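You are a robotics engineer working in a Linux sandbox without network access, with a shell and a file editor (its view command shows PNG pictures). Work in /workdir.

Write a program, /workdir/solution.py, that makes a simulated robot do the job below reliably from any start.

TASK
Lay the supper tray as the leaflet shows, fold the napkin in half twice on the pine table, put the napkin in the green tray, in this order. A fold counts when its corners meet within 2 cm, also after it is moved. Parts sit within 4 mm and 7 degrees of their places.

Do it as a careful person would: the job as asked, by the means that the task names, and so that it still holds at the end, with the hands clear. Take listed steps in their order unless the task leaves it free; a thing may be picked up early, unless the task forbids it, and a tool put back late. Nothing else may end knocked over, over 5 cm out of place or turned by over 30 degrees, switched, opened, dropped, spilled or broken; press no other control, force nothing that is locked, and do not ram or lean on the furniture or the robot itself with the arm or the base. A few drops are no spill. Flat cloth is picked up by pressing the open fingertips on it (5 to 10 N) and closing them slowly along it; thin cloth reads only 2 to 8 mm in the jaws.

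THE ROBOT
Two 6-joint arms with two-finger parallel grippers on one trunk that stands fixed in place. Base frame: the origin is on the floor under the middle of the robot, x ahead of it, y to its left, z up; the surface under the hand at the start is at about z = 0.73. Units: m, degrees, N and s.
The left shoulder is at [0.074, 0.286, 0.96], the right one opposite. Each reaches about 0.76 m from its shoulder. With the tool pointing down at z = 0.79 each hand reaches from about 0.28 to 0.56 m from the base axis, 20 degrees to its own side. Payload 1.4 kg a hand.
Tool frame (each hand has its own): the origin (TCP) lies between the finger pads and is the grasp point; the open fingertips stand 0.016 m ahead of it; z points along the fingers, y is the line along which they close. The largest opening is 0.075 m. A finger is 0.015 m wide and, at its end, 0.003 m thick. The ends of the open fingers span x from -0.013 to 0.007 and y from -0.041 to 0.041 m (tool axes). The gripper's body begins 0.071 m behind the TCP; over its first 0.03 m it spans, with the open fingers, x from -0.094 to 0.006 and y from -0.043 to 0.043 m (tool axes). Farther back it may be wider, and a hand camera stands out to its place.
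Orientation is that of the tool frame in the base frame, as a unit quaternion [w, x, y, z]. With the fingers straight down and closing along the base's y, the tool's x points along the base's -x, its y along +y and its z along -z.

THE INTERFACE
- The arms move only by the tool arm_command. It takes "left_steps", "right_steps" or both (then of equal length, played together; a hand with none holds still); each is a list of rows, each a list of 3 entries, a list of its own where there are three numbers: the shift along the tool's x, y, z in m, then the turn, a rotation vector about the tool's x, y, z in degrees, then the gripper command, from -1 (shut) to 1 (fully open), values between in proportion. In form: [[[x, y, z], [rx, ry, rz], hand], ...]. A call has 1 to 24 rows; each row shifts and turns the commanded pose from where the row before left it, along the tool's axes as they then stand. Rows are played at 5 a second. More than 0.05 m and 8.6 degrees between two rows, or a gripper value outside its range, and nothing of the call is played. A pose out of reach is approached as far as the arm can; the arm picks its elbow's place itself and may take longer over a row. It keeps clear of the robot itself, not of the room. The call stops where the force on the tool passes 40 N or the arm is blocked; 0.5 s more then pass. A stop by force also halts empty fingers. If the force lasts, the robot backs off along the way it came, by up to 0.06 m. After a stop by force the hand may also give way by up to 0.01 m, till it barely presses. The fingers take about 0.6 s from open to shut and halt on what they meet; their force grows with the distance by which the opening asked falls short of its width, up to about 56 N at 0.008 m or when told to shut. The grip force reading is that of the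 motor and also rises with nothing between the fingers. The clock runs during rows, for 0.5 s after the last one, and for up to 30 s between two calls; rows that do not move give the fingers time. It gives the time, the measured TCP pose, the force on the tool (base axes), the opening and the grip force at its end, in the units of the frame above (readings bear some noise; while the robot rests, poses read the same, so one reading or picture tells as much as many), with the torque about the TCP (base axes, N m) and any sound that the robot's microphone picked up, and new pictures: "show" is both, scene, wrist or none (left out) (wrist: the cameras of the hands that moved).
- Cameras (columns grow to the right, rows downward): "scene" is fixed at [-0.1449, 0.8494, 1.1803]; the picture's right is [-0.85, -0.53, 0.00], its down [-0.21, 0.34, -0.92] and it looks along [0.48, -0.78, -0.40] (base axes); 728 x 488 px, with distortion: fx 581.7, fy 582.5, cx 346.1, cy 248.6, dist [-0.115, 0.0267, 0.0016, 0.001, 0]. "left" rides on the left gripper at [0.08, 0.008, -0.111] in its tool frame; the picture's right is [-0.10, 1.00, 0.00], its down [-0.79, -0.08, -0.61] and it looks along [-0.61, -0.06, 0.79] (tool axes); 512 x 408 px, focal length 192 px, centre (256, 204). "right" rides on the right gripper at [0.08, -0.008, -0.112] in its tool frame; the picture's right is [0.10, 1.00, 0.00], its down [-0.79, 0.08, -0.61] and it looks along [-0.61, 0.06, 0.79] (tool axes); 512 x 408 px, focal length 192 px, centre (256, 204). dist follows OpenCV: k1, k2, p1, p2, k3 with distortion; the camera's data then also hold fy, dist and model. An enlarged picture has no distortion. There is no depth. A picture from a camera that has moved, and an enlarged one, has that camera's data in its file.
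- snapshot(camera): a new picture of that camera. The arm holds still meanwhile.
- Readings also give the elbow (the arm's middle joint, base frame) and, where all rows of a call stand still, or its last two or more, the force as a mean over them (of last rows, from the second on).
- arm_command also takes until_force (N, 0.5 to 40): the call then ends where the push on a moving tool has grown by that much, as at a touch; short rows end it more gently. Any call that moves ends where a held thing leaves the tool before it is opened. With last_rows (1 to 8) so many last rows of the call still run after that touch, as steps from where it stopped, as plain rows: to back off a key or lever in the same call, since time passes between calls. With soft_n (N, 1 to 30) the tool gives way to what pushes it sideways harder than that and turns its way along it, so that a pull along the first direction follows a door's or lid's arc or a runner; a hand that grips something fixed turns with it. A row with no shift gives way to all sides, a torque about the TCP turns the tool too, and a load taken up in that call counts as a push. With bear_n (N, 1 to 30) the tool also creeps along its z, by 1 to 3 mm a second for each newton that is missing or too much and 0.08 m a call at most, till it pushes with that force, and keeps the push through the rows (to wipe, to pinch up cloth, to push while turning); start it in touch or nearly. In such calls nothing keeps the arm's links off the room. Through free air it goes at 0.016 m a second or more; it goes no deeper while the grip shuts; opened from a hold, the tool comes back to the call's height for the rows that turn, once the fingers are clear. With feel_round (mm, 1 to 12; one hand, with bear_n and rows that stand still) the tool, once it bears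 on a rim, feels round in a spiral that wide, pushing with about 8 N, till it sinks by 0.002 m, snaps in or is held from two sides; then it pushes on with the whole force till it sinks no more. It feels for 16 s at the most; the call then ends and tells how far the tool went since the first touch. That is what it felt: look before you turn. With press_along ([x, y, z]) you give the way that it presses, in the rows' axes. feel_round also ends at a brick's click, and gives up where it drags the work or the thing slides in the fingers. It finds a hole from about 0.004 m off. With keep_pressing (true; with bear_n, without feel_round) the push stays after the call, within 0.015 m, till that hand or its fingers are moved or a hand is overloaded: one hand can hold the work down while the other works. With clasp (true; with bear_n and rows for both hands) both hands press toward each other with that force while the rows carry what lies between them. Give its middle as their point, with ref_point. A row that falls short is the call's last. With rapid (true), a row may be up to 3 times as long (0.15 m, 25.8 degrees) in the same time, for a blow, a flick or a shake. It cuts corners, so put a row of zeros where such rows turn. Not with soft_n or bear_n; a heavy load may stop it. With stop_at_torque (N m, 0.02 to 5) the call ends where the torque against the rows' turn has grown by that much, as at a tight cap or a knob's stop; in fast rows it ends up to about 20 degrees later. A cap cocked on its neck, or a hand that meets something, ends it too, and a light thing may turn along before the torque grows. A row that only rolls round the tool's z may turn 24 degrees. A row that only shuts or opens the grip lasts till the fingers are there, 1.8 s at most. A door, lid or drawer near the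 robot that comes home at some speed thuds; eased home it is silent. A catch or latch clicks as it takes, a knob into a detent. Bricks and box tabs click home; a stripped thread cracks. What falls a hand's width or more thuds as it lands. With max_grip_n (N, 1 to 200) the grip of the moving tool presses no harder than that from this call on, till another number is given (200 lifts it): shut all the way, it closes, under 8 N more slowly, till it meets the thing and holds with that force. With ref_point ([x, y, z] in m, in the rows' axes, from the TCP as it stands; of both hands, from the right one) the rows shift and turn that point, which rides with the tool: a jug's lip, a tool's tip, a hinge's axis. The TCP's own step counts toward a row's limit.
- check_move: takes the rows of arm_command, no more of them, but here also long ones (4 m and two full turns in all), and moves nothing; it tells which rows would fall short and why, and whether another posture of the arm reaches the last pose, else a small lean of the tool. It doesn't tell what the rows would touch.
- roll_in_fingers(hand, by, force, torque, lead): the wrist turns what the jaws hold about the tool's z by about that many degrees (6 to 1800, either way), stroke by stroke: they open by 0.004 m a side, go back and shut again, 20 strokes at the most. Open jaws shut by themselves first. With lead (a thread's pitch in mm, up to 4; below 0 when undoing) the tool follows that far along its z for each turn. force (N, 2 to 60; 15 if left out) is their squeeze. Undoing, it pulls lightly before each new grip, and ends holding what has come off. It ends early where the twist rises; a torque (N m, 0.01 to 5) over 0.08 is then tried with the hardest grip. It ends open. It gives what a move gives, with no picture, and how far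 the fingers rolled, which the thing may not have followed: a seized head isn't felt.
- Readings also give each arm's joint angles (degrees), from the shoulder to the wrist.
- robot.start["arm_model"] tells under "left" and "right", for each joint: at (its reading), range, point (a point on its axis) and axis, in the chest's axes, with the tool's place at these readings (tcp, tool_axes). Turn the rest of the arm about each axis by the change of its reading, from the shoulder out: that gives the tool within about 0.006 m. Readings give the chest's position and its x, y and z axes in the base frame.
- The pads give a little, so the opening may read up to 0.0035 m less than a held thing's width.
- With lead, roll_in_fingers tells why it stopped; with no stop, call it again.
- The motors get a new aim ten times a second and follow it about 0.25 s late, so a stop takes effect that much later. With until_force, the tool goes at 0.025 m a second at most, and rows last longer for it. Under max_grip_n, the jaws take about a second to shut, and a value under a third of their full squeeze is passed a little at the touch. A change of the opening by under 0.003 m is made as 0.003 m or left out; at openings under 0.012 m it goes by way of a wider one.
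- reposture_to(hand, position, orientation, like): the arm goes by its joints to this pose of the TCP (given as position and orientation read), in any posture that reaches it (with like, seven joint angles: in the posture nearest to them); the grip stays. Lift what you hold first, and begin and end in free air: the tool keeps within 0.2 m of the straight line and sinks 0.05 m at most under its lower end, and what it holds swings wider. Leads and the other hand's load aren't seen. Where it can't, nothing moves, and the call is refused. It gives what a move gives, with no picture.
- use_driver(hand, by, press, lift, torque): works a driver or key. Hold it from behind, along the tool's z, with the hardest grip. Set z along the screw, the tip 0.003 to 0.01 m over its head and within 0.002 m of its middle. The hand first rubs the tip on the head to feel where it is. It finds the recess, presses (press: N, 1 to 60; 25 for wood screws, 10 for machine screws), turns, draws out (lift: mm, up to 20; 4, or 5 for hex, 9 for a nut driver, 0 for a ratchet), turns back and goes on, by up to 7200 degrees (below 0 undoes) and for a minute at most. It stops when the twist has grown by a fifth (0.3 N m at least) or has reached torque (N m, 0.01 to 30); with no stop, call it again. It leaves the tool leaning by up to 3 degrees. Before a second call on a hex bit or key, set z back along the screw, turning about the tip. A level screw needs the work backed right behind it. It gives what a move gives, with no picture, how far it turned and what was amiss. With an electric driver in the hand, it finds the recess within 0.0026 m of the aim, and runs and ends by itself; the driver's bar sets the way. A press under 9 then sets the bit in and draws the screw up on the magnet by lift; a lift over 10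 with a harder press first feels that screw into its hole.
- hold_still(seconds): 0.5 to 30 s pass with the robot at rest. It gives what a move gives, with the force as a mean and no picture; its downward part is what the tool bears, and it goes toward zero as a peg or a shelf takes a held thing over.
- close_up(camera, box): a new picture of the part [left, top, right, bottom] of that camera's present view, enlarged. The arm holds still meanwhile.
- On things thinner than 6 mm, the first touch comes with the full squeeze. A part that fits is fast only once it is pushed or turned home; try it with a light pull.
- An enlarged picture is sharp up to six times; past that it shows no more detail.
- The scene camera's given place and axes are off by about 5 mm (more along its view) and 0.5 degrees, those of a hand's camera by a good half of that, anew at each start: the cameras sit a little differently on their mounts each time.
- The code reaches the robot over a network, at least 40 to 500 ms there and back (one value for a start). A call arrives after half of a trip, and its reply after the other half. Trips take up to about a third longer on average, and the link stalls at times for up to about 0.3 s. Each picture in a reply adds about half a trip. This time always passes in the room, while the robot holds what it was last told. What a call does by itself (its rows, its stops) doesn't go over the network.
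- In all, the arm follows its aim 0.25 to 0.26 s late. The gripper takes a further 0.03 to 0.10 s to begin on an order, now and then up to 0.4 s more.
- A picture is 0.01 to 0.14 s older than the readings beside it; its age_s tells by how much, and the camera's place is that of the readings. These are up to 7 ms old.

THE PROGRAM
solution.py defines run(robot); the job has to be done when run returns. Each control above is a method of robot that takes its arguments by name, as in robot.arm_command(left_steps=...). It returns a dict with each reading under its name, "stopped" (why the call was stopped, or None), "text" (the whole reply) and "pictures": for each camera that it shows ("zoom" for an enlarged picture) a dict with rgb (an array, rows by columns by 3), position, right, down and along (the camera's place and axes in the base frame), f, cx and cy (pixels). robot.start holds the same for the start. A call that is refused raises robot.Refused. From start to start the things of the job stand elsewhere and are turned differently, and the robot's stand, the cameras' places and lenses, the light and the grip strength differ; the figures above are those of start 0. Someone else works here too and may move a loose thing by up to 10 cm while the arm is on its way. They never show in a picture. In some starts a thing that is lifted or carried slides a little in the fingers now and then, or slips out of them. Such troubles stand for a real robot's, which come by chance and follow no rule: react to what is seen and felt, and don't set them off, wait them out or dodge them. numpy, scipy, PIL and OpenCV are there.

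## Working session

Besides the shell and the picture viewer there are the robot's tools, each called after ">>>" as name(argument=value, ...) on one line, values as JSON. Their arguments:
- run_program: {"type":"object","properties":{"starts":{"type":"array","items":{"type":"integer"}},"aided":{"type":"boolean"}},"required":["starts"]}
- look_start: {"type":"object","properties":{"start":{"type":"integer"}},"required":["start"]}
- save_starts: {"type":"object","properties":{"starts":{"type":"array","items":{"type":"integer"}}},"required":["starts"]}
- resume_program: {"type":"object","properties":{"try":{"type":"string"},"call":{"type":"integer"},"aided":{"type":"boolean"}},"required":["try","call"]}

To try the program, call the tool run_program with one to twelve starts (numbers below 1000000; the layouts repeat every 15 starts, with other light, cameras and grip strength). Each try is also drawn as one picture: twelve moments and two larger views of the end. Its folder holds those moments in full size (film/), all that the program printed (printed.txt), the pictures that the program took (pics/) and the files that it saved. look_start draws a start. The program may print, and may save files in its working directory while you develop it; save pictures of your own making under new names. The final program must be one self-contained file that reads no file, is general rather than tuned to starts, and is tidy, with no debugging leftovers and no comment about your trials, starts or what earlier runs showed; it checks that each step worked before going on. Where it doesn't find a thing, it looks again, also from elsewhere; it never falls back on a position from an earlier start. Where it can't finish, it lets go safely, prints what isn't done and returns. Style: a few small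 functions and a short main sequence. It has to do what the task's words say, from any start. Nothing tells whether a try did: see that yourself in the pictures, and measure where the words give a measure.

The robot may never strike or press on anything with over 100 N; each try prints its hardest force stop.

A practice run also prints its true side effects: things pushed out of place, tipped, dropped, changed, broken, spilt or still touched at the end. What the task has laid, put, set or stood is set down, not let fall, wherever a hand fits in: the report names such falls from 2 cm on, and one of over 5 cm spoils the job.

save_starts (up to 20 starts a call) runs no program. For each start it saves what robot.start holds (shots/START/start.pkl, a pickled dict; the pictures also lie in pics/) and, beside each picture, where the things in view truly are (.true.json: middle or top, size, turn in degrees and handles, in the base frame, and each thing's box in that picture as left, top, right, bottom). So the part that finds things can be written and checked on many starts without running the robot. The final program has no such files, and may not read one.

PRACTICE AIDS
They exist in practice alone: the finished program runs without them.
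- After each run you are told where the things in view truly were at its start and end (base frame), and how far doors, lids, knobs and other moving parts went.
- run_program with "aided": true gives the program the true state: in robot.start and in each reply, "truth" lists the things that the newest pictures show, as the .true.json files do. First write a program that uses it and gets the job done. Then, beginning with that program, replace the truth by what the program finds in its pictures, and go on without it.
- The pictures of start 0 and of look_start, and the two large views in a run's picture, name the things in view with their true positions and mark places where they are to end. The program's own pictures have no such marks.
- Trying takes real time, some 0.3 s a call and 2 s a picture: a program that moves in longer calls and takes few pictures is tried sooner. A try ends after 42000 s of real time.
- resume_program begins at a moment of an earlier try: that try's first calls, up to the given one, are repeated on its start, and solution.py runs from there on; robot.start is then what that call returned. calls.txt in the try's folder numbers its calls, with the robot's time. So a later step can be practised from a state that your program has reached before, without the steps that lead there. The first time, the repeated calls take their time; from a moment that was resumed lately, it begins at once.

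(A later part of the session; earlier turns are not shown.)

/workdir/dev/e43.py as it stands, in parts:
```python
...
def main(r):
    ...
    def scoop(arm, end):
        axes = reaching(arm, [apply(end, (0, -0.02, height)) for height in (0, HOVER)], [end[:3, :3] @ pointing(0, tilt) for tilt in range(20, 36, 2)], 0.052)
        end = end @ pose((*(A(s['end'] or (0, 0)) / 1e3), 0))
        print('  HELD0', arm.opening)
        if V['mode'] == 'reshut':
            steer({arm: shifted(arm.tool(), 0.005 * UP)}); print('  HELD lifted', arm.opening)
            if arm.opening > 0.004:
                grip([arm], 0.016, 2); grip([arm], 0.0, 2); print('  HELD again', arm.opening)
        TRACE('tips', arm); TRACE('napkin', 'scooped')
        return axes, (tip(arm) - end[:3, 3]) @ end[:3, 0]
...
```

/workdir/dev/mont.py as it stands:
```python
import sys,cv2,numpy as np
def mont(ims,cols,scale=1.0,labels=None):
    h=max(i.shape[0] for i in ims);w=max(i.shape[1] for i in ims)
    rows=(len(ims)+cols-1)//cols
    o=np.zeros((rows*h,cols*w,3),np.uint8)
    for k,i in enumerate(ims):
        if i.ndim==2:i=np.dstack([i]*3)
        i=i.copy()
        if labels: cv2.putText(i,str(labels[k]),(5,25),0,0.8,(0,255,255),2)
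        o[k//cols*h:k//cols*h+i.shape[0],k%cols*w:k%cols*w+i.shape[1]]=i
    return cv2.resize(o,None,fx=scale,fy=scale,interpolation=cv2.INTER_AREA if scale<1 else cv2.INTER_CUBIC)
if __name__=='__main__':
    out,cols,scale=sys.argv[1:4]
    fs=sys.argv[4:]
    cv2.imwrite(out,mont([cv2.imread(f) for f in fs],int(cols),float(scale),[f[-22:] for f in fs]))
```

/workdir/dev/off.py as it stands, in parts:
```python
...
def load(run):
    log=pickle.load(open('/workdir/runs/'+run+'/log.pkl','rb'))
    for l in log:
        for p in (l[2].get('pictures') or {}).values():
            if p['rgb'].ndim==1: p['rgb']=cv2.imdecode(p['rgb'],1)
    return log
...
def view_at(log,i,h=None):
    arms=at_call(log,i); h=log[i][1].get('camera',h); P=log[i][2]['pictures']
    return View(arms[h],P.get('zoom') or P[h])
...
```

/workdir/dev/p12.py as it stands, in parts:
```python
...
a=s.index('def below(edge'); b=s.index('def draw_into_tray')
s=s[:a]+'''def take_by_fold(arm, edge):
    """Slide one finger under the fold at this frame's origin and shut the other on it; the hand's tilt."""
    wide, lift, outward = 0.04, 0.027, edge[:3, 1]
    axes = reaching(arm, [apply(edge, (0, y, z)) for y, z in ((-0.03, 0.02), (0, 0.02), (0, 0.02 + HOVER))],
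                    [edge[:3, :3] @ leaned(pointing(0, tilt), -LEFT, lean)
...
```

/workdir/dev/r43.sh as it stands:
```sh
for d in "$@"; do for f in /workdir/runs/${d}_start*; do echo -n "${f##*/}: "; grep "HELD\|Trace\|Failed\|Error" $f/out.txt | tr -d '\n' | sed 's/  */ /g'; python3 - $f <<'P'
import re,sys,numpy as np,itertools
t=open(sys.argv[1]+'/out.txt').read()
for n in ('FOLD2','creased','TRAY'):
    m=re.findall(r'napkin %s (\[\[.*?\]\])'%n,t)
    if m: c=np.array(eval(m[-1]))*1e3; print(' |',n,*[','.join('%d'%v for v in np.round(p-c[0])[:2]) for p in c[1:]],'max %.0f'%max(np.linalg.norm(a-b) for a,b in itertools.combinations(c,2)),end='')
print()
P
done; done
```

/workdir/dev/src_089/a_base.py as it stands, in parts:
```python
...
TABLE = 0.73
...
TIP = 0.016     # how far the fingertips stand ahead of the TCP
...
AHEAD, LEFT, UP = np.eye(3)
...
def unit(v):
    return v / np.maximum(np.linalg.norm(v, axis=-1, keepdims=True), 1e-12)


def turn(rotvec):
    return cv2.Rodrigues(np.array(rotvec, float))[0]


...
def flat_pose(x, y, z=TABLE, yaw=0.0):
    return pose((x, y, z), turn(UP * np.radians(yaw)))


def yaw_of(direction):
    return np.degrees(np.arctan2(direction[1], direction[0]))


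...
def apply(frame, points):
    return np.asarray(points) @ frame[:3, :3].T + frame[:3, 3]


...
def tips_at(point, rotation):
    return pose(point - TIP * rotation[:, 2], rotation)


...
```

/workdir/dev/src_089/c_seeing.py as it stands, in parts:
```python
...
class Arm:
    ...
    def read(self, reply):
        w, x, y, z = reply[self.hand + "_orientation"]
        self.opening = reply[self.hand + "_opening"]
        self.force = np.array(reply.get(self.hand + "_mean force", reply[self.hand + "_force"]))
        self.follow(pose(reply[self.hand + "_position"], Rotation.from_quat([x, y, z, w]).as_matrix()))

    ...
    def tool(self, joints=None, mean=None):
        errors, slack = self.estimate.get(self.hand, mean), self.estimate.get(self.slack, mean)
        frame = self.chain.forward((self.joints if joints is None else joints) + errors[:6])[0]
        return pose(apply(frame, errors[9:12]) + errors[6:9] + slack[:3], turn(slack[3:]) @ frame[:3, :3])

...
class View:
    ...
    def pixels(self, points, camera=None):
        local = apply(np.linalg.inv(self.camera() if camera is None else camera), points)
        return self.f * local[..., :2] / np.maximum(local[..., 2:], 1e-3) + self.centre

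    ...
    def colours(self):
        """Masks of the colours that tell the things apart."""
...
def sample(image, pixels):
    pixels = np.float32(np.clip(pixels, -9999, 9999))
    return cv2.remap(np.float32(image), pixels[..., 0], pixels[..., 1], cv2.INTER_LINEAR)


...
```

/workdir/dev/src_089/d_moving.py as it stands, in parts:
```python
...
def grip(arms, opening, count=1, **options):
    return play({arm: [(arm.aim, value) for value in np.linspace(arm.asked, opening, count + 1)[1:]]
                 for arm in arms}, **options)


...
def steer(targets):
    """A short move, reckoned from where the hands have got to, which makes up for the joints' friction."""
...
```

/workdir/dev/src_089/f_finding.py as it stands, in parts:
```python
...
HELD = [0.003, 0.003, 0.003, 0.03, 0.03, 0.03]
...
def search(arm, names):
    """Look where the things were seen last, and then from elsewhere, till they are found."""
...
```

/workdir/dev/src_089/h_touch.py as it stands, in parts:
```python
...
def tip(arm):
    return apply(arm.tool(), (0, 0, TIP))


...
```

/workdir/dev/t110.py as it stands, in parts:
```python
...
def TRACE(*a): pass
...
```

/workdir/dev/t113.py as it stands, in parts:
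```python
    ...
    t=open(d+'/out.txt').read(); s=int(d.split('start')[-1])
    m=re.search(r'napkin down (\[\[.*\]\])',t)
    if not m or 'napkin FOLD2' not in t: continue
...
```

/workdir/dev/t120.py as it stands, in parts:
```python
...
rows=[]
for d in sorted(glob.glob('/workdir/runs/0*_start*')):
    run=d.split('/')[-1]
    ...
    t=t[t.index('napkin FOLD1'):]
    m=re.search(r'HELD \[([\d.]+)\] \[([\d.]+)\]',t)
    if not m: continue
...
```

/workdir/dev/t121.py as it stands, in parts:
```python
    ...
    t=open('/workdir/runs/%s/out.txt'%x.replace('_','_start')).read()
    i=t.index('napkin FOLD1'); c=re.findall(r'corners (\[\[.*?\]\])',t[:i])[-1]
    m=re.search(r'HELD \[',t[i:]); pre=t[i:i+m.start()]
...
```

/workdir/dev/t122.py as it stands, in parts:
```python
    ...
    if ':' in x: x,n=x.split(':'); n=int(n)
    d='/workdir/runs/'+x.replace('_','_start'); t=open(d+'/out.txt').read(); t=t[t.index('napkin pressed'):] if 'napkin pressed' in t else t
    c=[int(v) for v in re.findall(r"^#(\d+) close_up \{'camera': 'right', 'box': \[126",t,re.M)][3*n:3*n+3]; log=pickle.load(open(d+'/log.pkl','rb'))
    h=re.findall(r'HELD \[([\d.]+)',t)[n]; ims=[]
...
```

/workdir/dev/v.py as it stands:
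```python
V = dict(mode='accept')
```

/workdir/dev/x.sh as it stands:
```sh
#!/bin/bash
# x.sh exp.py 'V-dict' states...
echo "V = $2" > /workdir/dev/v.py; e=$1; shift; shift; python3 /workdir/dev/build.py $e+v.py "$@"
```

View /workdir/dev/m1.jpg

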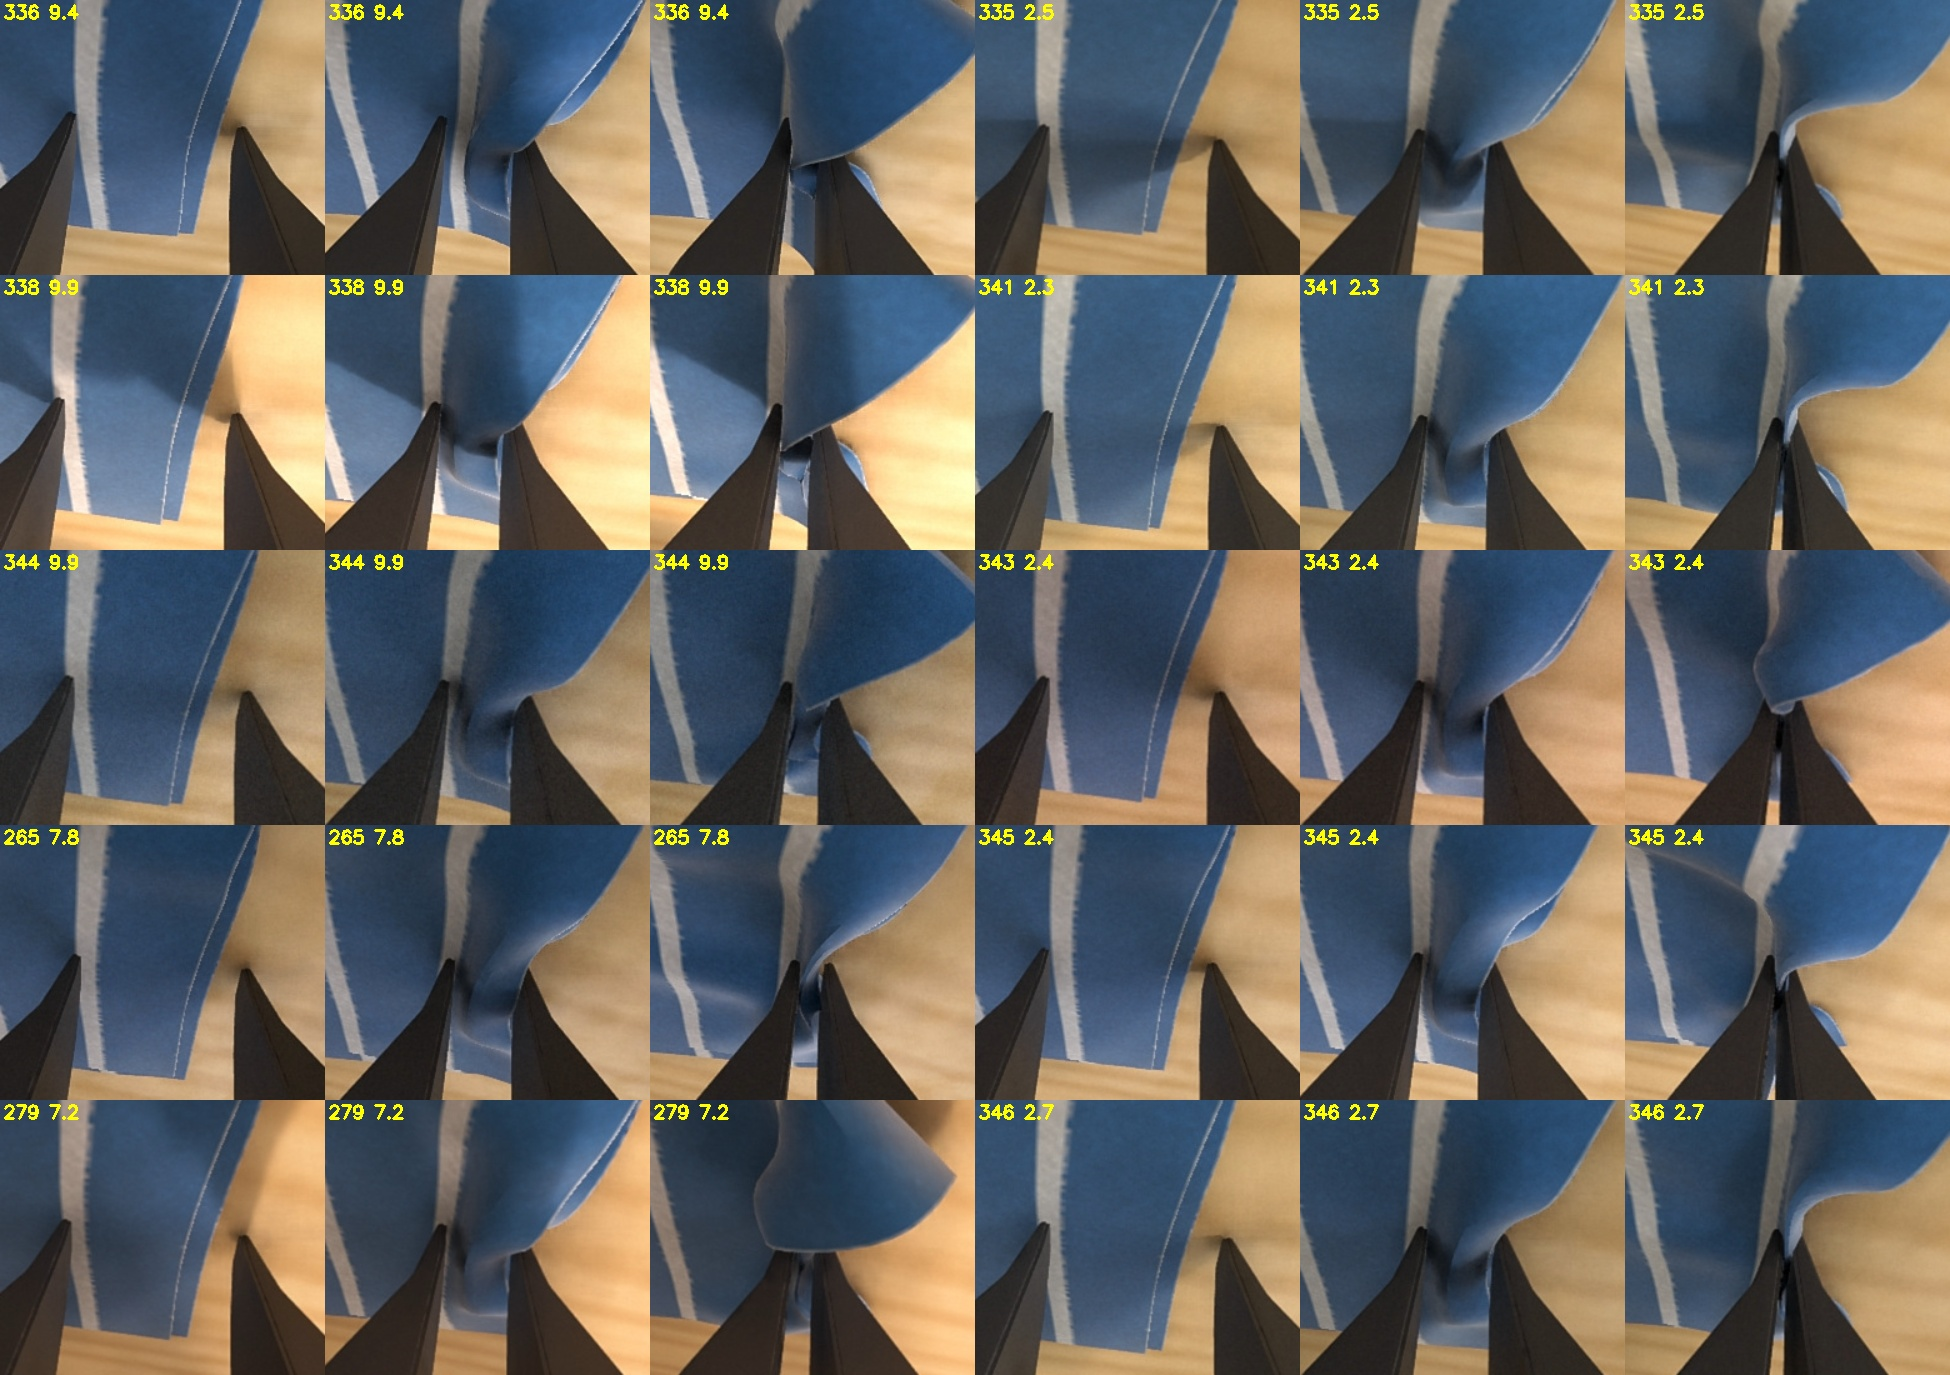

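```bash
cd /workdir/dev; cat off.py | head -40; cat > t123.py <<'E'
from off import *
import re,glob,sys
VERB[0]=False
def meas(log,i):
    v=view_at(log,i); a=v.arm; T=a.tool(); w=a.opening
    side=np.sign(T[1,1]); inner=apply(T,(0,-side*w/2,TIP)); outer=apply(T,(0,side*w/2,TIP))
    yaw=yaw_of(outer-inner)-90; F=flat_pose(inner[0],inner[1],inner[2]-0.0005,yaw)
    C=v.colours()
    def line(p,q,m):
        P=np.linspace(p,q,241); return P,sample(m,v.pixels(apply(F,P))[None])[0]>.5
    cloth=C['cloth']|C['white']
    P,m=line((0.03,0.012,0),(0.15,0.012,0),cloth); far=P[np.argmax(~m&~np.roll(m,-3)),0]
    out=[]
    for x in (-0.015,-0.045):
        P,m=line((x,-0.012,0),(x,0.016,0),C['white']); out.append(P[m,1].mean() if m.any() else np.nan)
    P,m=line((-0.015,0.015,0),(-0.015,0.075,0),C['wood']); hem=P[np.argmax(m),1]
    z=T[:3,2]@F[:3,:3]
    return far*1e3,out[0]*1e3,out[1]*1e3,hem*1e3,np.degrees(np.arcsin(z[0])),np.degrees(np.arcsin(z[1])),(outer-inner)[2]*1e3
for d in sorted(glob.glob('/workdir/runs/0*_start*')):
    run=d.split('/')[-1]
    if run[:3] not in sys.argv[1:]: continue
    t=open(d+'/out.txt').read()
    if 'napkin FOLD1' not in t: continue
    t=t[t.index('napkin FOLD1'):]
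    if 'napkin down' in t: t=t[:t.index('napkin down')]
    H=re.findall(r'HELD \[([\d.]+)\] \[([\d.]+)\]',t)
    c=[int(v) for v in re.findall(r"^#(\d+) close_up \{'camera': 'right', 'box': \[126",t,re.M)]
    if not H or len(c)<3*len(H): continue
    log=load(run); cc=np.array(eval(re.search(r'napkin FOLD1 (\[\[.*?\]\])',t).group(1)))*1e3
    u=unit(cc[1]-cc[0]); dl=cc[2]-cc[1]
    for n,h in enumerate(H):
        try: p=meas(log,c[3*n]); q=meas(log,c[3*n+1])
        except Exception as e: print(run,e); continue
        print('%s %s L%-2d #%d held %4s z %4s | far %5.1f stripe %5.1f %5.1f hem %5.1f tilt %4.1f roll %4.1f dz %4.1f | swept far %5.1f stripe %5.1f roll %4.1f | layers x %3.0f y %3.0f'%(run[:3],run[9:],int(run[9:])%15,n,*h,*p,q[0],q[2],q[5],dl@np.cross(u,UP),dl@u),flush=True)
E
python3 t123.py 042 058 076 079 089 > t123.out 2>&1; grep "#0" t123.out | sort -k6 -n; grep -v "#0" t123.out
```

```text
"""offline helpers: exec the sources, draw fits"""
import glob,pickle,sys,time,json
from mont import mont
SHOWN=[];VERB=[True]
def TRACE(kind,*a):
    if kind=='fit':
        view,name,mean,points,pixels,found,matched,res=a
        TRACE.last=(name,len(found),int(found.sum()),int(matched),round(float(np.median(abs(res))),2))
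        if VERB[0]: print('   fit',*TRACE.last)
        if not hasattr(view,'im'): view.im=cv2.resize(np.uint8(np.clip(view.rgb[...,::-1],0,255)),None,fx=2,fy=2,interpolation=cv2.INTER_CUBIC); SHOWN.append(view.im)
        u=view.pixels(apply(view.arm.estimate.where(name,mean),points),view.camera(mean))
        for p,q,f in zip(u,pixels,found):
            cv2.circle(view.im,tuple(np.int32(p*2+1).tolist()),2 if view.f<250 else 5,(255,255,0) if f else (255,0,255),-1)
            if f: cv2.circle(view.im,tuple(np.int32(q*2+1).tolist()),1,(0,0,255),-1)
    elif VERB[0]: print('  ',kind,*a)
for f in sorted(glob.glob('/workdir/src/*.py')): exec(compile(open(f).read(),f,'exec'))
np.set_printoptions(linewidth=200,suppress=True,precision=4)
A=np.array
def load(run):
    log=pickle.load(open('/workdir/runs/'+run+'/log.pkl','rb'))
    for l in log:
        for p in (l[2].get('pictures') or {}).values():
            if p['rgb'].ndim==1: p['rgb']=cv2.imdecode(p['rgb'],1)
    return log
def arm_str(a):
    e=a.estimate.get(a.hand); return ' '.join(str(np.round(v,1)) for v in(np.degrees(e[:6]),e[6:9]*1e3,e[9:12]*1e3,e[12:15]*1e3,np.degrees(e[15:])))
class Replay:
    class Refused(Exception): pass
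    def __init__(s,log): s.log=log; s.i=0; s.start=log[0][2]
    def __getattr__(s,n):
        def f(**k):
            s.i+=1; assert s.log[s.i][0]==n,(s.i,n,s.log[s.i][0]); return s.log[s.i][2]
        return f
def at_call(log,i):
    """arms in the state before call i, then having read its reply"""
    e,st,extra=pickle.loads(log[i][3]); est=Estimate(); r=Replay(log); r.i=i; arms={h:Arm(r,h,est) for h in HANDS}; est.__dict__.update(e)
    for a,d in zip(arms.values(),st):
        a.__dict__.update(d)
        if a.hand+'_position' in log[i][2]: a.read(log[i][2])
    return arms
058 250 L10 #0 held  1.5 z  8.7 | far  59.0 stripe  -8.4  -8.3 hem  42.2 tilt 21.5 roll -2.1 dz -2.1 | swept far  58.0 stripe -10.9 roll -3.6 | layers x -39 y  22
058 234 L9  #0 held  1.6 z  8.6 | far  70.5 stripe  -1.3   0.0 hem  41.7 tilt 24.0 roll -1.7 dz -1.7 | swept far  54.5 stripe  -8.2 roll -2.8 | layers x -11 y   8
079 304 L4  #0 held  1.6 z  5.4 | far  65.5 stripe   3.5   6.0 hem  45.8 tilt 19.9 roll -1.7 dz -1.6 | swept far  50.5 stripe  -2.0 roll -2.9 | layers x   0 y   7
058 244 L4  #0 held  2.0 z  9.4 | far  68.5 stripe   0.7   2.1 hem  43.2 tilt 19.8 roll -1.7 dz -1.6 | swept far  65.5 stripe  -1.9 roll -3.5 | layers x -10 y   1
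058 231 L6  #0 held  2.1 z  6.1 | far  64.0 stripe  -9.1  -8.7 hem  39.7 tilt 20.1 roll -1.5 dz -1.4 | swept far  63.5 stripe  -7.5 roll -3.5 | layers x -16 y  19
058 242 L2  #0 held  2.2 z  9.5 | far  68.5 stripe   3.6   5.4 hem  45.0 tilt 19.7 roll -2.0 dz -1.9 | swept far  60.5 stripe   0.4 roll -3.7 | layers x  -4 y   6
089 337 L7  #0 held  2.2 z 14.1 | far  68.5 stripe   2.5   3.5 hem  44.0 tilt 25.7 roll -1.8 dz -1.8 | swept far  66.0 stripe  -1.1 roll -3.0 | layers x  -4 y   5
042 211 L1  #0 held  2.3 z  6.5 | far  72.5 stripe   0.0   3.4 hem  42.7 tilt 20.0 roll -1.9 dz -1.8 | swept far  61.5 stripe   3.0 roll -4.2 | layers x  -3 y   7
042 227 L2  #0 held  2.3 z  8.5 | far  68.5 stripe   2.2   5.6 hem  44.0 tilt 19.9 roll -2.2 dz -2.1 | swept far  65.5 stripe   2.6 roll -3.9 | layers x  -5 y   7
089 341 L11 #0 held  2.3 z  7.7 | far  72.0 stripe   0.5   3.0 hem  43.0 tilt 19.8 roll -1.7 dz -1.6 | swept far  70.0 stripe  -0.4 roll -3.1 | layers x  -6 y   6
042 220 L10 #0 held  2.4 z  8.7 | far  64.0 stripe  -1.7  -2.9 hem  45.8 tilt 19.6 roll -2.2 dz -2.1 | swept far  64.5 stripe  -7.6 roll -3.3 | layers x  -7 y  14
058 257 L2  #0 held  2.4 z  8.1 | far  69.5 stripe   0.8   2.7 hem  40.5 tilt 19.9 roll -1.5 dz -1.4 | swept far  47.5 stripe  -1.3 roll -2.7 | layers x  -4 y   2
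079 319 L4  #0 held  2.4 z  7.6 | far  66.5 stripe  -0.8   1.5 hem  41.7 tilt 20.4 roll -1.3 dz -1.3 | swept far  57.0 stripe  -0.7 roll -3.1 | layers x -12 y   0
089 343 L13 #0 held  2.4 z  7.0 | far  71.0 stripe  -0.2   2.2 hem  41.5 tilt 19.6 roll -1.3 dz -1.2 | swept far  68.0 stripe   0.5 roll -3.2 | layers x  -5 y   7
089 345 L0  #0 held  2.4 z  8.3 | far  70.0 stripe   4.3   6.2 hem  45.5 tilt 19.8 roll -1.9 dz -1.8 | swept far  69.5 stripe  -1.7 roll -3.3 | layers x   2 y   6
042 223 L13 #0 held  2.5 z  6.9 | far  72.0 stripe  -1.0   2.2 hem  41.2 tilt 19.6 roll -1.6 dz -1.5 | swept far  61.0 stripe   2.3 roll -4.0 | layers x  -4 y   6
079 295 L10 #0 held  2.5 z  6.6 | far  61.5 stripe   3.9   5.6 hem  45.8 tilt 21.8 roll -2.0 dz -2.0 | swept far  54.5 stripe   1.1 roll -3.3 | layers x  -5 y   6
079 309 L9  #0 held  2.5 z  9.2 | far  70.5 stripe   3.1   5.9 hem  41.0 tilt 23.9 roll -1.7 dz -1.7 | swept far  45.0 stripe   1.0 roll -3.1 | layers x -32 y  -2
079 334 L4  #0 held  2.5 z  8.4 | far  67.0 stripe   2.4   5.4 hem  42.7 tilt 20.1 roll -1.7 dz -1.6 | swept far  66.5 stripe  -0.0 roll -3.3 | layers x  -8 y   1
089 335 L5  #0 held  2.5 z  8.3 | far  69.5 stripe   0.2   2.8 hem  42.5 tilt 24.0 roll -1.8 dz -1.8 | swept far  65.5 stripe  -0.6 roll -3.3 | layers x  -5 y   7
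089 340 L10 #0 held  2.5 z  5.9 | far  69.0 stripe   1.1   3.2 hem  43.5 tilt 23.5 roll -2.3 dz -2.2 | swept far  66.5 stripe  -2.2 roll -3.3 | layers x  -6 y   8
089 342 L12 #0 held  2.5 z  7.7 | far  68.0 stripe   2.6   5.3 hem  44.8 tilt 19.6 roll -2.0 dz -1.9 | swept far  43.5 stripe  -1.6 roll -3.2 | layers x  -2 y   9
042 229 L4  #0 held  2.6 z  7.8 | far  70.5 stripe   1.9   5.0 hem  44.5 tilt 19.9 roll -1.7 dz -1.6 | swept far  67.0 stripe   0.8 roll -3.3 | layers x  -2 y   4
058 230 L5  #0 held  2.6 z  5.0 | far  72.5 stripe   1.4   4.3 hem  44.0 tilt 21.7 roll -1.9 dz -1.8 | swept far  71.0 stripe  -2.4 roll -3.3 | layers x  -2 y   7
076 261 L6  #0 held  2.6 z  6.4 | far  71.5 stripe   0.8   2.6 hem  42.7 tilt 19.7 roll -1.8 dz -1.7 | swept far  66.0 stripe  -2.5 roll -3.1 | layers x  -4 y   8
079 291 L6  #0 held  2.6 z  7.0 | far  69.0 stripe   4.0   5.7 hem  42.0 tilt 20.1 roll -1.3 dz -1.3 | swept far  68.0 stripe   6.9 roll -3.1 | layers x  -5 y   3
079 296 L11 #0 held  2.6 z  4.5 | far  72.5 stripe   2.5   5.0 hem  44.2 tilt 19.8 roll -1.5 dz -1.5 | swept far  69.5 stripe   2.0 roll -3.3 | layers x  -6 y   6
042 212 L2  #0 held  2.7 z  8.4 | far  57.5 stripe   6.7   9.5 hem  46.0 tilt 19.7 roll -1.9 dz -1.8 | swept far  57.5 stripe   3.4 roll -3.2 | layers x  -6 y   1
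042 213 L3  #0 held  2.7 z  6.2 | far  71.0 stripe  -0.3   2.8 hem  41.7 tilt 19.5 roll -1.5 dz -1.5 | swept far  68.0 stripe   1.1 roll -3.4 | layers x  -7 y   7
042 218 L8  #0 held  2.7 z 10.1 | far  72.5 stripe  -0.8   2.2 hem  41.2 tilt 19.8 roll -1.7 dz -1.6 | swept far  66.0 stripe   0.8 roll -3.9 | layers x  -3 y   6
042 219 L9  #0 held  2.7 z  6.1 | far  70.0 stripe   2.4   5.4 hem  43.8 tilt 20.0 roll -1.8 dz -1.7 | swept far  63.0 stripe   1.6 roll -3.4 | layers x  -2 y   6
058 235 L10 #0 held  2.7 z  6.5 | far  73.5 stripe   3.8   6.8 hem  45.2 tilt 19.4 roll -2.2 dz -2.1 | swept far  73.5 stripe  -2.2 roll -3.1 | layers x  -3 y   8
076 264 L9  #0 held  2.7 z  8.4 | far  77.0 stripe   2.4   5.6 hem  43.2 tilt 19.7 roll -1.9 dz -1.8 | swept far  76.5 stripe   1.2 roll -3.6 | layers x  -2 y   4
076 280 L10 #0 held  2.7 z  5.7 | far  72.0 stripe   2.3   4.9 hem  44.0 tilt 19.8 roll -2.0 dz -1.9 | swept far  65.5 stripe   1.3 roll -3.6 | layers x   1 y   7
076 287 L2  #0 held  2.7 z  7.2 | far  70.5 stripe   1.8   3.3 hem  44.0 tilt 19.8 roll -2.0 dz -2.0 | swept far  63.5 stripe  -1.7 roll -3.2 | layers x  -6 y   6
079 292 L7  #0 held  2.7 z  9.4 | far  68.5 stripe   2.7   4.9 hem  44.0 tilt 24.1 roll -1.7 dz -1.6 | swept far  56.0 stripe  -1.2 roll -3.3 | layers x  -3 y   6
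079 299 L14 #0 held  2.7 z  7.6 | far  72.0 stripe   2.9   5.9 hem  44.8 tilt 19.8 roll -2.1 dz -2.0 | swept far  70.0 stripe   1.6 roll -3.7 | layers x  -5 y   7
089 346 L1  #0 held  2.7 z  6.8 | far  74.0 stripe   0.0   2.9 hem  42.0 tilt 19.5 roll -1.7 dz -1.6 | swept far  73.0 stripe  -1.3 roll -3.0 | layers x  -6 y   8
076 260 L5  #0 held  2.8 z  5.7 | far  69.0 stripe   0.9   3.6 hem  42.7 tilt 22.0 roll -1.7 dz -1.6 | swept far  64.5 stripe  -1.1 roll -2.8 | layers x   1 y   8
076 275 L5  #0 held  2.8 z  6.0 | far  78.0 stripe   2.5   5.4 hem  44.0 tilt 19.3 roll -1.8 dz -1.8 | swept far  78.0 stripe   0.1 roll -2.9 | layers x  -3 y   6
076 276 L6  #0 held  2.8 z  7.3 | far  73.5 stripe   1.7   4.7 hem  41.5 tilt 19.6 roll -1.6 dz -1.5 | swept far  73.0 stripe   2.4 roll -3.1 | layers x  -3 y   7
079 294 L9  #0 held  3.0 z  5.2 | far  55.5 stripe   3.5   5.1 hem  45.0 tilt 23.9 roll -1.8 dz -1.8 | swept far  46.0 stripe   0.8 roll -3.2 | layers x  -8 y   6
089 339 L9  #0 held  3.0 z  5.2 | far  69.5 stripe   4.2   7.1 hem  45.8 tilt 23.2 roll -2.3 dz -2.2 | swept far  70.0 stripe  -0.8 roll -3.0 | layers x  -2 y   7
058 245 L5  #0 held  3.2 z  5.7 | far  74.5 stripe   0.8   4.0 hem  42.2 tilt 21.5 roll -1.9 dz -1.8 | swept far  73.5 stripe  -0.9 roll -3.8 | layers x  -1 y   7
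076 272 L2  #0 held  3.2 z  6.5 | far  69.0 stripe   0.3   1.2 hem  39.5 tilt 20.2 roll -1.4 dz -1.3 | swept far  62.0 stripe  -1.1 roll -2.7 | layers x  -7 y   3
042 214 L4  #0 held  5.7 z  9.7 | far  67.5 stripe  -8.0  -9.1 hem  15.0 tilt 22.3 roll -1.0 dz -0.9 | swept far  59.5 stripe   0.4 roll -1.3 | layers x -13 y  20
058 237 L12 #0 held  6.8 z  5.0 | far  67.5 stripe   2.5   4.6 hem  43.8 tilt 19.8 roll -1.8 dz -1.7 | swept far  32.5 stripe   3.3 roll -3.4 | layers x  -4 y   7
076 279 L9  #0 held  7.2 z  4.9 | far  69.0 stripe   1.2   3.5 hem  43.8 tilt 22.0 roll -1.8 dz -1.8 | swept far  47.0 stripe   0.7 roll -3.4 | layers x  -5 y   8
076 265 L10 #0 held  7.8 z  6.3 | far  77.0 stripe   1.9   4.4 hem  43.2 tilt 19.6 roll -1.7 dz -1.7 | swept far  75.5 stripe  -1.1 roll -3.0 | layers x   3 y   5
042 216 L6  #0 held  8.4 z 11.0 | far  62.5 stripe  -0.7   1.6 hem  43.0 tilt 19.9 roll -1.6 dz -1.6 | swept far  65.5 stripe  -2.0 roll -3.0 | layers x  -4 y   9
089 336 L6  #0 held  9.4 z  6.2 | far  69.0 stripe   4.0   5.4 hem  45.8 tilt 19.4 roll -1.8 dz -1.7 | swept far  67.0 stripe   5.2 roll -3.8 | layers x  -2 y   8
089 338 L8  #0 held  9.9 z  5.7 | far  70.0 stripe   0.5   3.3 hem  43.0 tilt 19.6 roll -1.7 dz -1.6 | swept far  40.0 stripe  -1.6 roll -3.1 | layers x  -5 y   9
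089 344 L14 #0 held  9.9 z  4.3 | far  75.0 stripe   1.4   4.6 hem  42.5 tilt 19.6 roll -1.6 dz -1.5 | swept far  74.5 stripe   1.9 roll -3.0 | layers x  -2 y   6
042 210 L0  #0 held 10.5 z  4.4 | far  69.5 stripe   1.3   3.8 hem  42.2 tilt 19.6 roll -1.8 dz -1.7 | swept far  68.5 stripe  -1.3 roll -2.6 | layers x  -7 y   8
042 210 L0  #1 held  2.7 z 17.7 | far  64.0 stripe   9.8   9.7 hem  44.2 tilt 19.6 roll -1.5 dz -1.4 | swept far  63.0 stripe   9.4 roll -1.8 | layers x  -7 y   8
042 214 L4  #1 held  5.2 z  7.8 | far  34.5 stripe   nan  -6.3 hem  15.0 tilt 21.7 roll -1.7 dz -0.2 | swept far  43.0 stripe  10.6 roll -0.8 | layers x -13 y  20
042 214 L4  #2 held  5.2 z  9.1 | far  46.5 stripe  -5.4  -9.8 hem  15.0 tilt 24.2 roll  0.2 dz  0.0 | swept far  45.5 stripe   9.5 roll -1.1 | layers x -13 y  20
042 216 L6  #1 held  2.3 z  7.9 | far  65.5 stripe  10.6  12.6 hem  49.8 tilt 19.5 roll -0.9 dz -0.9 | swept far  69.5 stripe  13.7 roll -2.2 | layers x  -4 y   9
058 234 L9  #1 held  2.4 z 14.2 | far  69.5 stripe  10.2  11.6 hem  45.8 tilt 23.6 roll -0.8 dz -0.8 | swept far  68.0 stripe   9.5 roll -2.2 | layers x -11 y   8
058 237 L12 #1 held  3.0 z  8.4 | far  67.0 stripe  12.3  13.1 hem  49.2 tilt 19.7 roll -1.2 dz -1.1 | swept far  65.0 stripe  13.0 roll -2.5 | layers x  -4 y   7
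058 244 L4  #1 held  2.0 z  7.9 | far  68.5 stripe   5.6   8.1 hem  48.2 tilt 20.0 roll -1.1 dz -1.0 | swept far  68.0 stripe   7.1 roll -1.9 | layers x -10 y   1
058 250 L10 #1 held  2.3 z  7.4 | far  63.0 stripe  -1.6  -1.1 hem  40.2 tilt 21.5 roll -1.2 dz -1.2 | swept far  63.5 stripe  -0.8 roll -1.8 | layers x -39 y  22
076 265 L10 #1 held  2.4 z  6.6 | far  77.0 stripe  12.0  12.8 hem  44.5 tilt 19.5 roll -0.9 dz -0.9 | swept far  77.5 stripe  10.5 roll -1.9 | layers x   3 y   5
076 279 L9  #1 held  2.9 z 13.6 | far  67.5 stripe  11.0  12.5 hem  49.2 tilt 21.8 roll -1.1 dz -1.1 | swept far  68.0 stripe  12.4 roll -2.1 | layers x  -5 y   8
079 304 L4  #1 held  9.5 z  6.0 | far  66.5 stripe   3.6   6.6 hem  47.2 tilt 20.1 roll -1.1 dz -1.0 | swept far  46.0 stripe   1.4 roll -1.5 | layers x   0 y   7
079 304 L4  #2 held  2.1 z  7.8 | far  68.5 stripe  11.9  12.9 hem  46.2 tilt 20.0 roll -1.3 dz -1.2 | swept far  53.5 stripe   9.2 roll -2.0 | layers x   0 y   7
089 336 L6  #1 held  8.1 z  8.7 | far  66.0 stripe  12.7  13.2 hem  45.2 tilt 20.0 roll -1.1 dz -1.1 | swept far  60.0 stripe  12.7 roll -2.2 | layers x  -2 y   8
089 336 L6  #2 held  8.1 z  7.7 | far  68.0 stripe  14.0  14.4 hem  47.0 tilt 20.1 roll -1.2 dz -1.2 | swept far  69.5 stripe  14.1 roll -2.6 | layers x  -2 y   8
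089 336 L6  #3 held  8.3 z  7.6 | far  72.0 stripe  13.7  14.1 hem  46.5 tilt 19.7 roll -1.6 dz -1.5 | swept far  68.0 stripe  13.9 roll -3.4 | layers x  -2 y   8
089 336 L6  #4 held  2.1 z  8.7 | far  71.0 stripe  13.6  14.4 hem  46.0 tilt 19.7 roll -1.1 dz -1.1 | swept far  61.0 stripe  13.6 roll -1.9 | layers x  -2 y   8
089 338 L8  #1 held 10.4 z  7.3 | far  67.0 stripe  10.3  11.3 hem  44.2 tilt 19.7 roll -1.0 dz -1.0 | swept far  69.5 stripe  12.3 roll -2.1 | layers x  -5 y   9
089 338 L8  #2 held  2.9 z  7.0 | far  62.0 stripe  11.3  12.2 hem  42.2 tilt 19.8 roll -1.5 dz -1.5 | swept far  44.5 stripe  10.3 roll -2.2 | layers x  -5 y   9
089 344 L14 #1 held  2.3 z  9.4 | far  70.0 stripe  12.6  13.2 hem  47.2 tilt 19.5 roll -1.1 dz -1.1 | swept far  70.5 stripe  11.6 roll -1.9 | layers x  -2 y   6
```

```bash
cd /workdir/dev; python3 - <<'E'
s=open('e43.py').read()
a=s.index("        if V['mode'] == 'reshut':"); b=s.index("        TRACE('tips', arm); TRACE('napkin', 'scooped')")
s=s[:a]+'''        for wide, dx, dz, yaw in V['ops']:
            if arm.opening < 0.004: break
            grip([arm], wide, 2)
            if dx or dz or yaw: steer({arm: tips_at(tip(arm) + dx * end[:3, 0] + dz * UP, turn(UP * np.radians(yaw)) @ arm.tool()[:3, :3])})
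            TRACE('tips', arm)
            grip([arm], 0.0, 3); print('  HELD again', arm.opening, round((tip(arm)[2] - TABLE) * 1e3, 1))
        if arm.opening > 0.004: TRACE('tips', arm); return print('jammed') or sys.exit()
'''+s[b:]
s=s.replace("sys.exit()","1 / 0")
open('e43.py','w').write(s)
E
./x.sh e43.py "dict(ops=[(.018,.007,0,0),(.018,.005,0,0),(.018,0,.004,0)])" 089_336:254 089_338:247 089_344:250 076_265:256 076_279:253 058_237:265
```

```text
2033 lines
```

>>> resume_program(try="089_start338", call=247, aided=true)

```text
start 338: the program ran to its end; ended at 387 s after 33 calls; force stops 0; side effects: none; picture: runs/093_start338/film.png
truly, at the start (base frame, m): rice bowl middle [0.533, -0.195, 0.757], turned -135.0 degrees; relish dish middle [0.445, -0.322, 0.743], turned 145.0 degrees; tea cup middle [0.55, -0.338, 0.759], turned -26.0 degrees; long chopstick middle [0.235, 0.055, 0.747], turned 88.0 degrees; long chopstick middle [0.273, 0.053, 0.747], turned 88.0 degrees; napkin middle [0.487, 0.024, 0.731], its own corners [[0.653, -0.145, 0.731], [0.654, 0.178, 0.731], [0.331, 0.186, 0.731], [0.33, -0.137, 0.731]], 100% lying open; pine table top [0.548, -0.01, 0.73], turned 90.0 degrees; basket top [0.354, 0.319, 0.735], turned -100.0 degrees; supper tray middle [0.283, -0.285, 0.742], turned -90.0 degrees; chopstick stand middle [0.254, 0.054, 0.736], turned -92.0 degrees; green tray middle [0.354, 0.319, 0.745], turned -100.0 degrees
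truly, at the end (base frame, m): rice bowl middle [0.307, -0.207, 0.762], turned -134.0 degrees; relish dish middle [0.313, -0.301, 0.748], turned 145.0 degrees; tea cup middle [0.314, -0.38, 0.764], turned -25.0 degrees; long chopstick middle [0.223, -0.287, 0.753], turned 90.0 degrees; long chopstick middle [0.233, -0.286, 0.753], turned 90.0 degrees; napkin middle [0.472, -0.2, 0.733], its own corners [[0.553, -0.281, 0.732], [0.546, -0.273, 0.733], [0.543, -0.269, 0.734], [0.551, -0.278, 0.731]], 26% lying open; pine table top [0.548, -0.01, 0.73], turned 90.0 degrees; basket top [0.354, 0.319, 0.735], turned -100.0 degrees; supper tray middle [0.283, -0.285, 0.742], turned -90.0 degrees; supper tray leaflet middle [0.761, -0.09, 0.863], turned -81.0 degrees; chopstick stand middle [0.254, 0.054, 0.736], turned -92.0 degrees; green tray middle [0.354, 0.319, 0.745], turned -100.0 degrees
```

>>> resume_program(try="089_start336", call=254, aided=true)

```text
start 336: the program ran to its end; ended at 443 s after 44 calls; force stops 0; side effects: none; picture: runs/094_start336/film.png
truly, at the start (base frame, m): rice bowl middle [0.517, -0.218, 0.757], turned -164.0 degrees; relish dish middle [0.717, -0.376, 0.743], turned 162.0 degrees; tea cup middle [0.495, -0.363, 0.759], turned 15.0 degrees; long chopstick middle [0.286, -0.032, 0.747], turned 96.0 degrees; long chopstick middle [0.324, -0.028, 0.747], turned 96.0 degrees; napkin middle [0.481, -0.026, 0.74], its own corners [[0.608, -0.142, 0.731], [0.602, 0.091, 0.731], [0.378, 0.108, 0.731], [0.386, -0.133, 0.731]], 55% lying open; pine table top [0.598, -0.06, 0.73], turned 90.0 degrees; basket top [0.439, 0.25, 0.735], turned -102.0 degrees; chopstick stand middle [0.305, -0.03, 0.736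], turned -84.0 degrees; supper tray middle [0.333, -0.335, 0.742], turned -90.0 degrees; green tray middle [0.439, 0.25, 0.745], turned -102.0 degrees
truly, at the end (base frame, m): rice bowl middle [0.356, -0.257, 0.762], turned -163.0 degrees; relish dish middle [0.364, -0.352, 0.748], turned -153.0 degrees; tea cup middle [0.363, -0.428, 0.764], turned 15.0 degrees; long chopstick middle [0.272, -0.336, 0.753], turned 90.0 degrees; long chopstick middle [0.281, -0.336, 0.753], turned 89.0 degrees; napkin middle [0.517, -0.231, 0.733], its own corners [[0.604, -0.3, 0.731], [0.605, -0.299, 0.732], [0.604, -0.288, 0.741], [0.6, -0.289, 0.731]], 27% lying open; pine table top [0.598, -0.06, 0.73], turned 90.0 degrees; basket top [0.439, 0.25, 0.735], turned -102.0 degrees; supper tray middle [0.333, -0.335, 0.742], turned -90.0 degrees; chopstick stand middle [0.305, -0.03, 0.736], turned -84.0 degrees; green tray middle [0.439, 0.25, 0.745], turned -102.0 degrees; supper tray leaflet middle [0.876, -0.114, 0.863], turned -89.0 degrees
```

>>> resume_program(try="089_start344", call=250, aided=true)

```text
start 344: the program ran to its end; ended at 371 s after 34 calls; force stops 0; side effects: none; picture: runs/095_start344/film.png
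truly, at the start (base frame, m): rice bowl middle [0.632, -0.486, 0.757], turned 58.0 degrees; relish dish middle [0.623, -0.267, 0.743], turned 57.0 degrees; tea cup middle [0.487, -0.494, 0.759], turned -146.0 degrees; long chopstick middle [0.266, -0.039, 0.747], turned 115.0 degrees; long chopstick middle [0.301, -0.023, 0.747], turned 115.0 degrees; napkin middle [0.518, -0.054, 0.731], its own corners [[0.684, -0.222, 0.731], [0.684, 0.1, 0.731], [0.365, 0.099, 0.753], [0.362, -0.216, 0.731]], 100% lying open; pine table top [0.598, -0.11, 0.73], turned 90.0 degrees; basket top [0.373, 0.207, 0.735], turned -82.0 degrees; chopstick stand middle [0.284, -0.031, 0.736], turned -65.0 degrees; supper tray middle [0.333, -0.385, 0.742], turned -90.0 degrees; green tray middle [0.373, 0.207, 0.745], turned -82.0 degrees
truly, at the end (base frame, m): rice bowl middle [0.356, -0.306, 0.762], turned 58.0 degrees; relish dish middle [0.361, -0.402, 0.748], turned -18.0 degrees; tea cup middle [0.362, -0.48, 0.764], turned -177.0 degrees; long chopstick middle [0.272, -0.385, 0.753], turned 90.0 degrees; long chopstick middle [0.282, -0.386, 0.753], turned 90.0 degrees; napkin middle [0.515, -0.214, 0.733], its own corners [[0.6, -0.286, 0.731], [0.6, -0.285, 0.732], [0.599, -0.275, 0.734], [0.596, -0.279, 0.731]], 27% lying open; pine table top [0.598, -0.11, 0.73], turned 90.0 degrees; basket top [0.373, 0.207, 0.735], turned -82.0 degrees; chopstick stand middle [0.284, -0.031, 0.736], turned -65.0 degrees; supper tray middle [0.333, -0.385, 0.742], turned -90.0 degrees; supper tray leaflet middle [0.845, -0.208, 0.863], turned -87.0 degrees; green tray middle [0.373, 0.207, 0.745], turned -82.0 degrees
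```

```bash
cd /workdir/dev; ./r43.sh 093 094 095
```

```text
093_start338:  HELD0 0.0099 HELD again 0.002 12.7 HELD now 0.002 | FOLD2 -7,7 -11,11 -3,3 max 16 | creased -7,8 -10,12 -2,3 max 16
094_start336:  HELD0 0.0094 HELD again 0.0086 8.4 HELD again 0.0021 8.9 HELD now 0.0021 | FOLD2 1,0 -1,9 -2,11 max 13 | creased 1,1 0,12 -4,11 max 16
095_start344:  HELD0 0.0099 HELD again 0.0023 9.1 HELD now 0.0023 | FOLD2 0,-6 -1,4 -3,7 max 13 | creased 0,1 -1,11 -4,7 max 11
```

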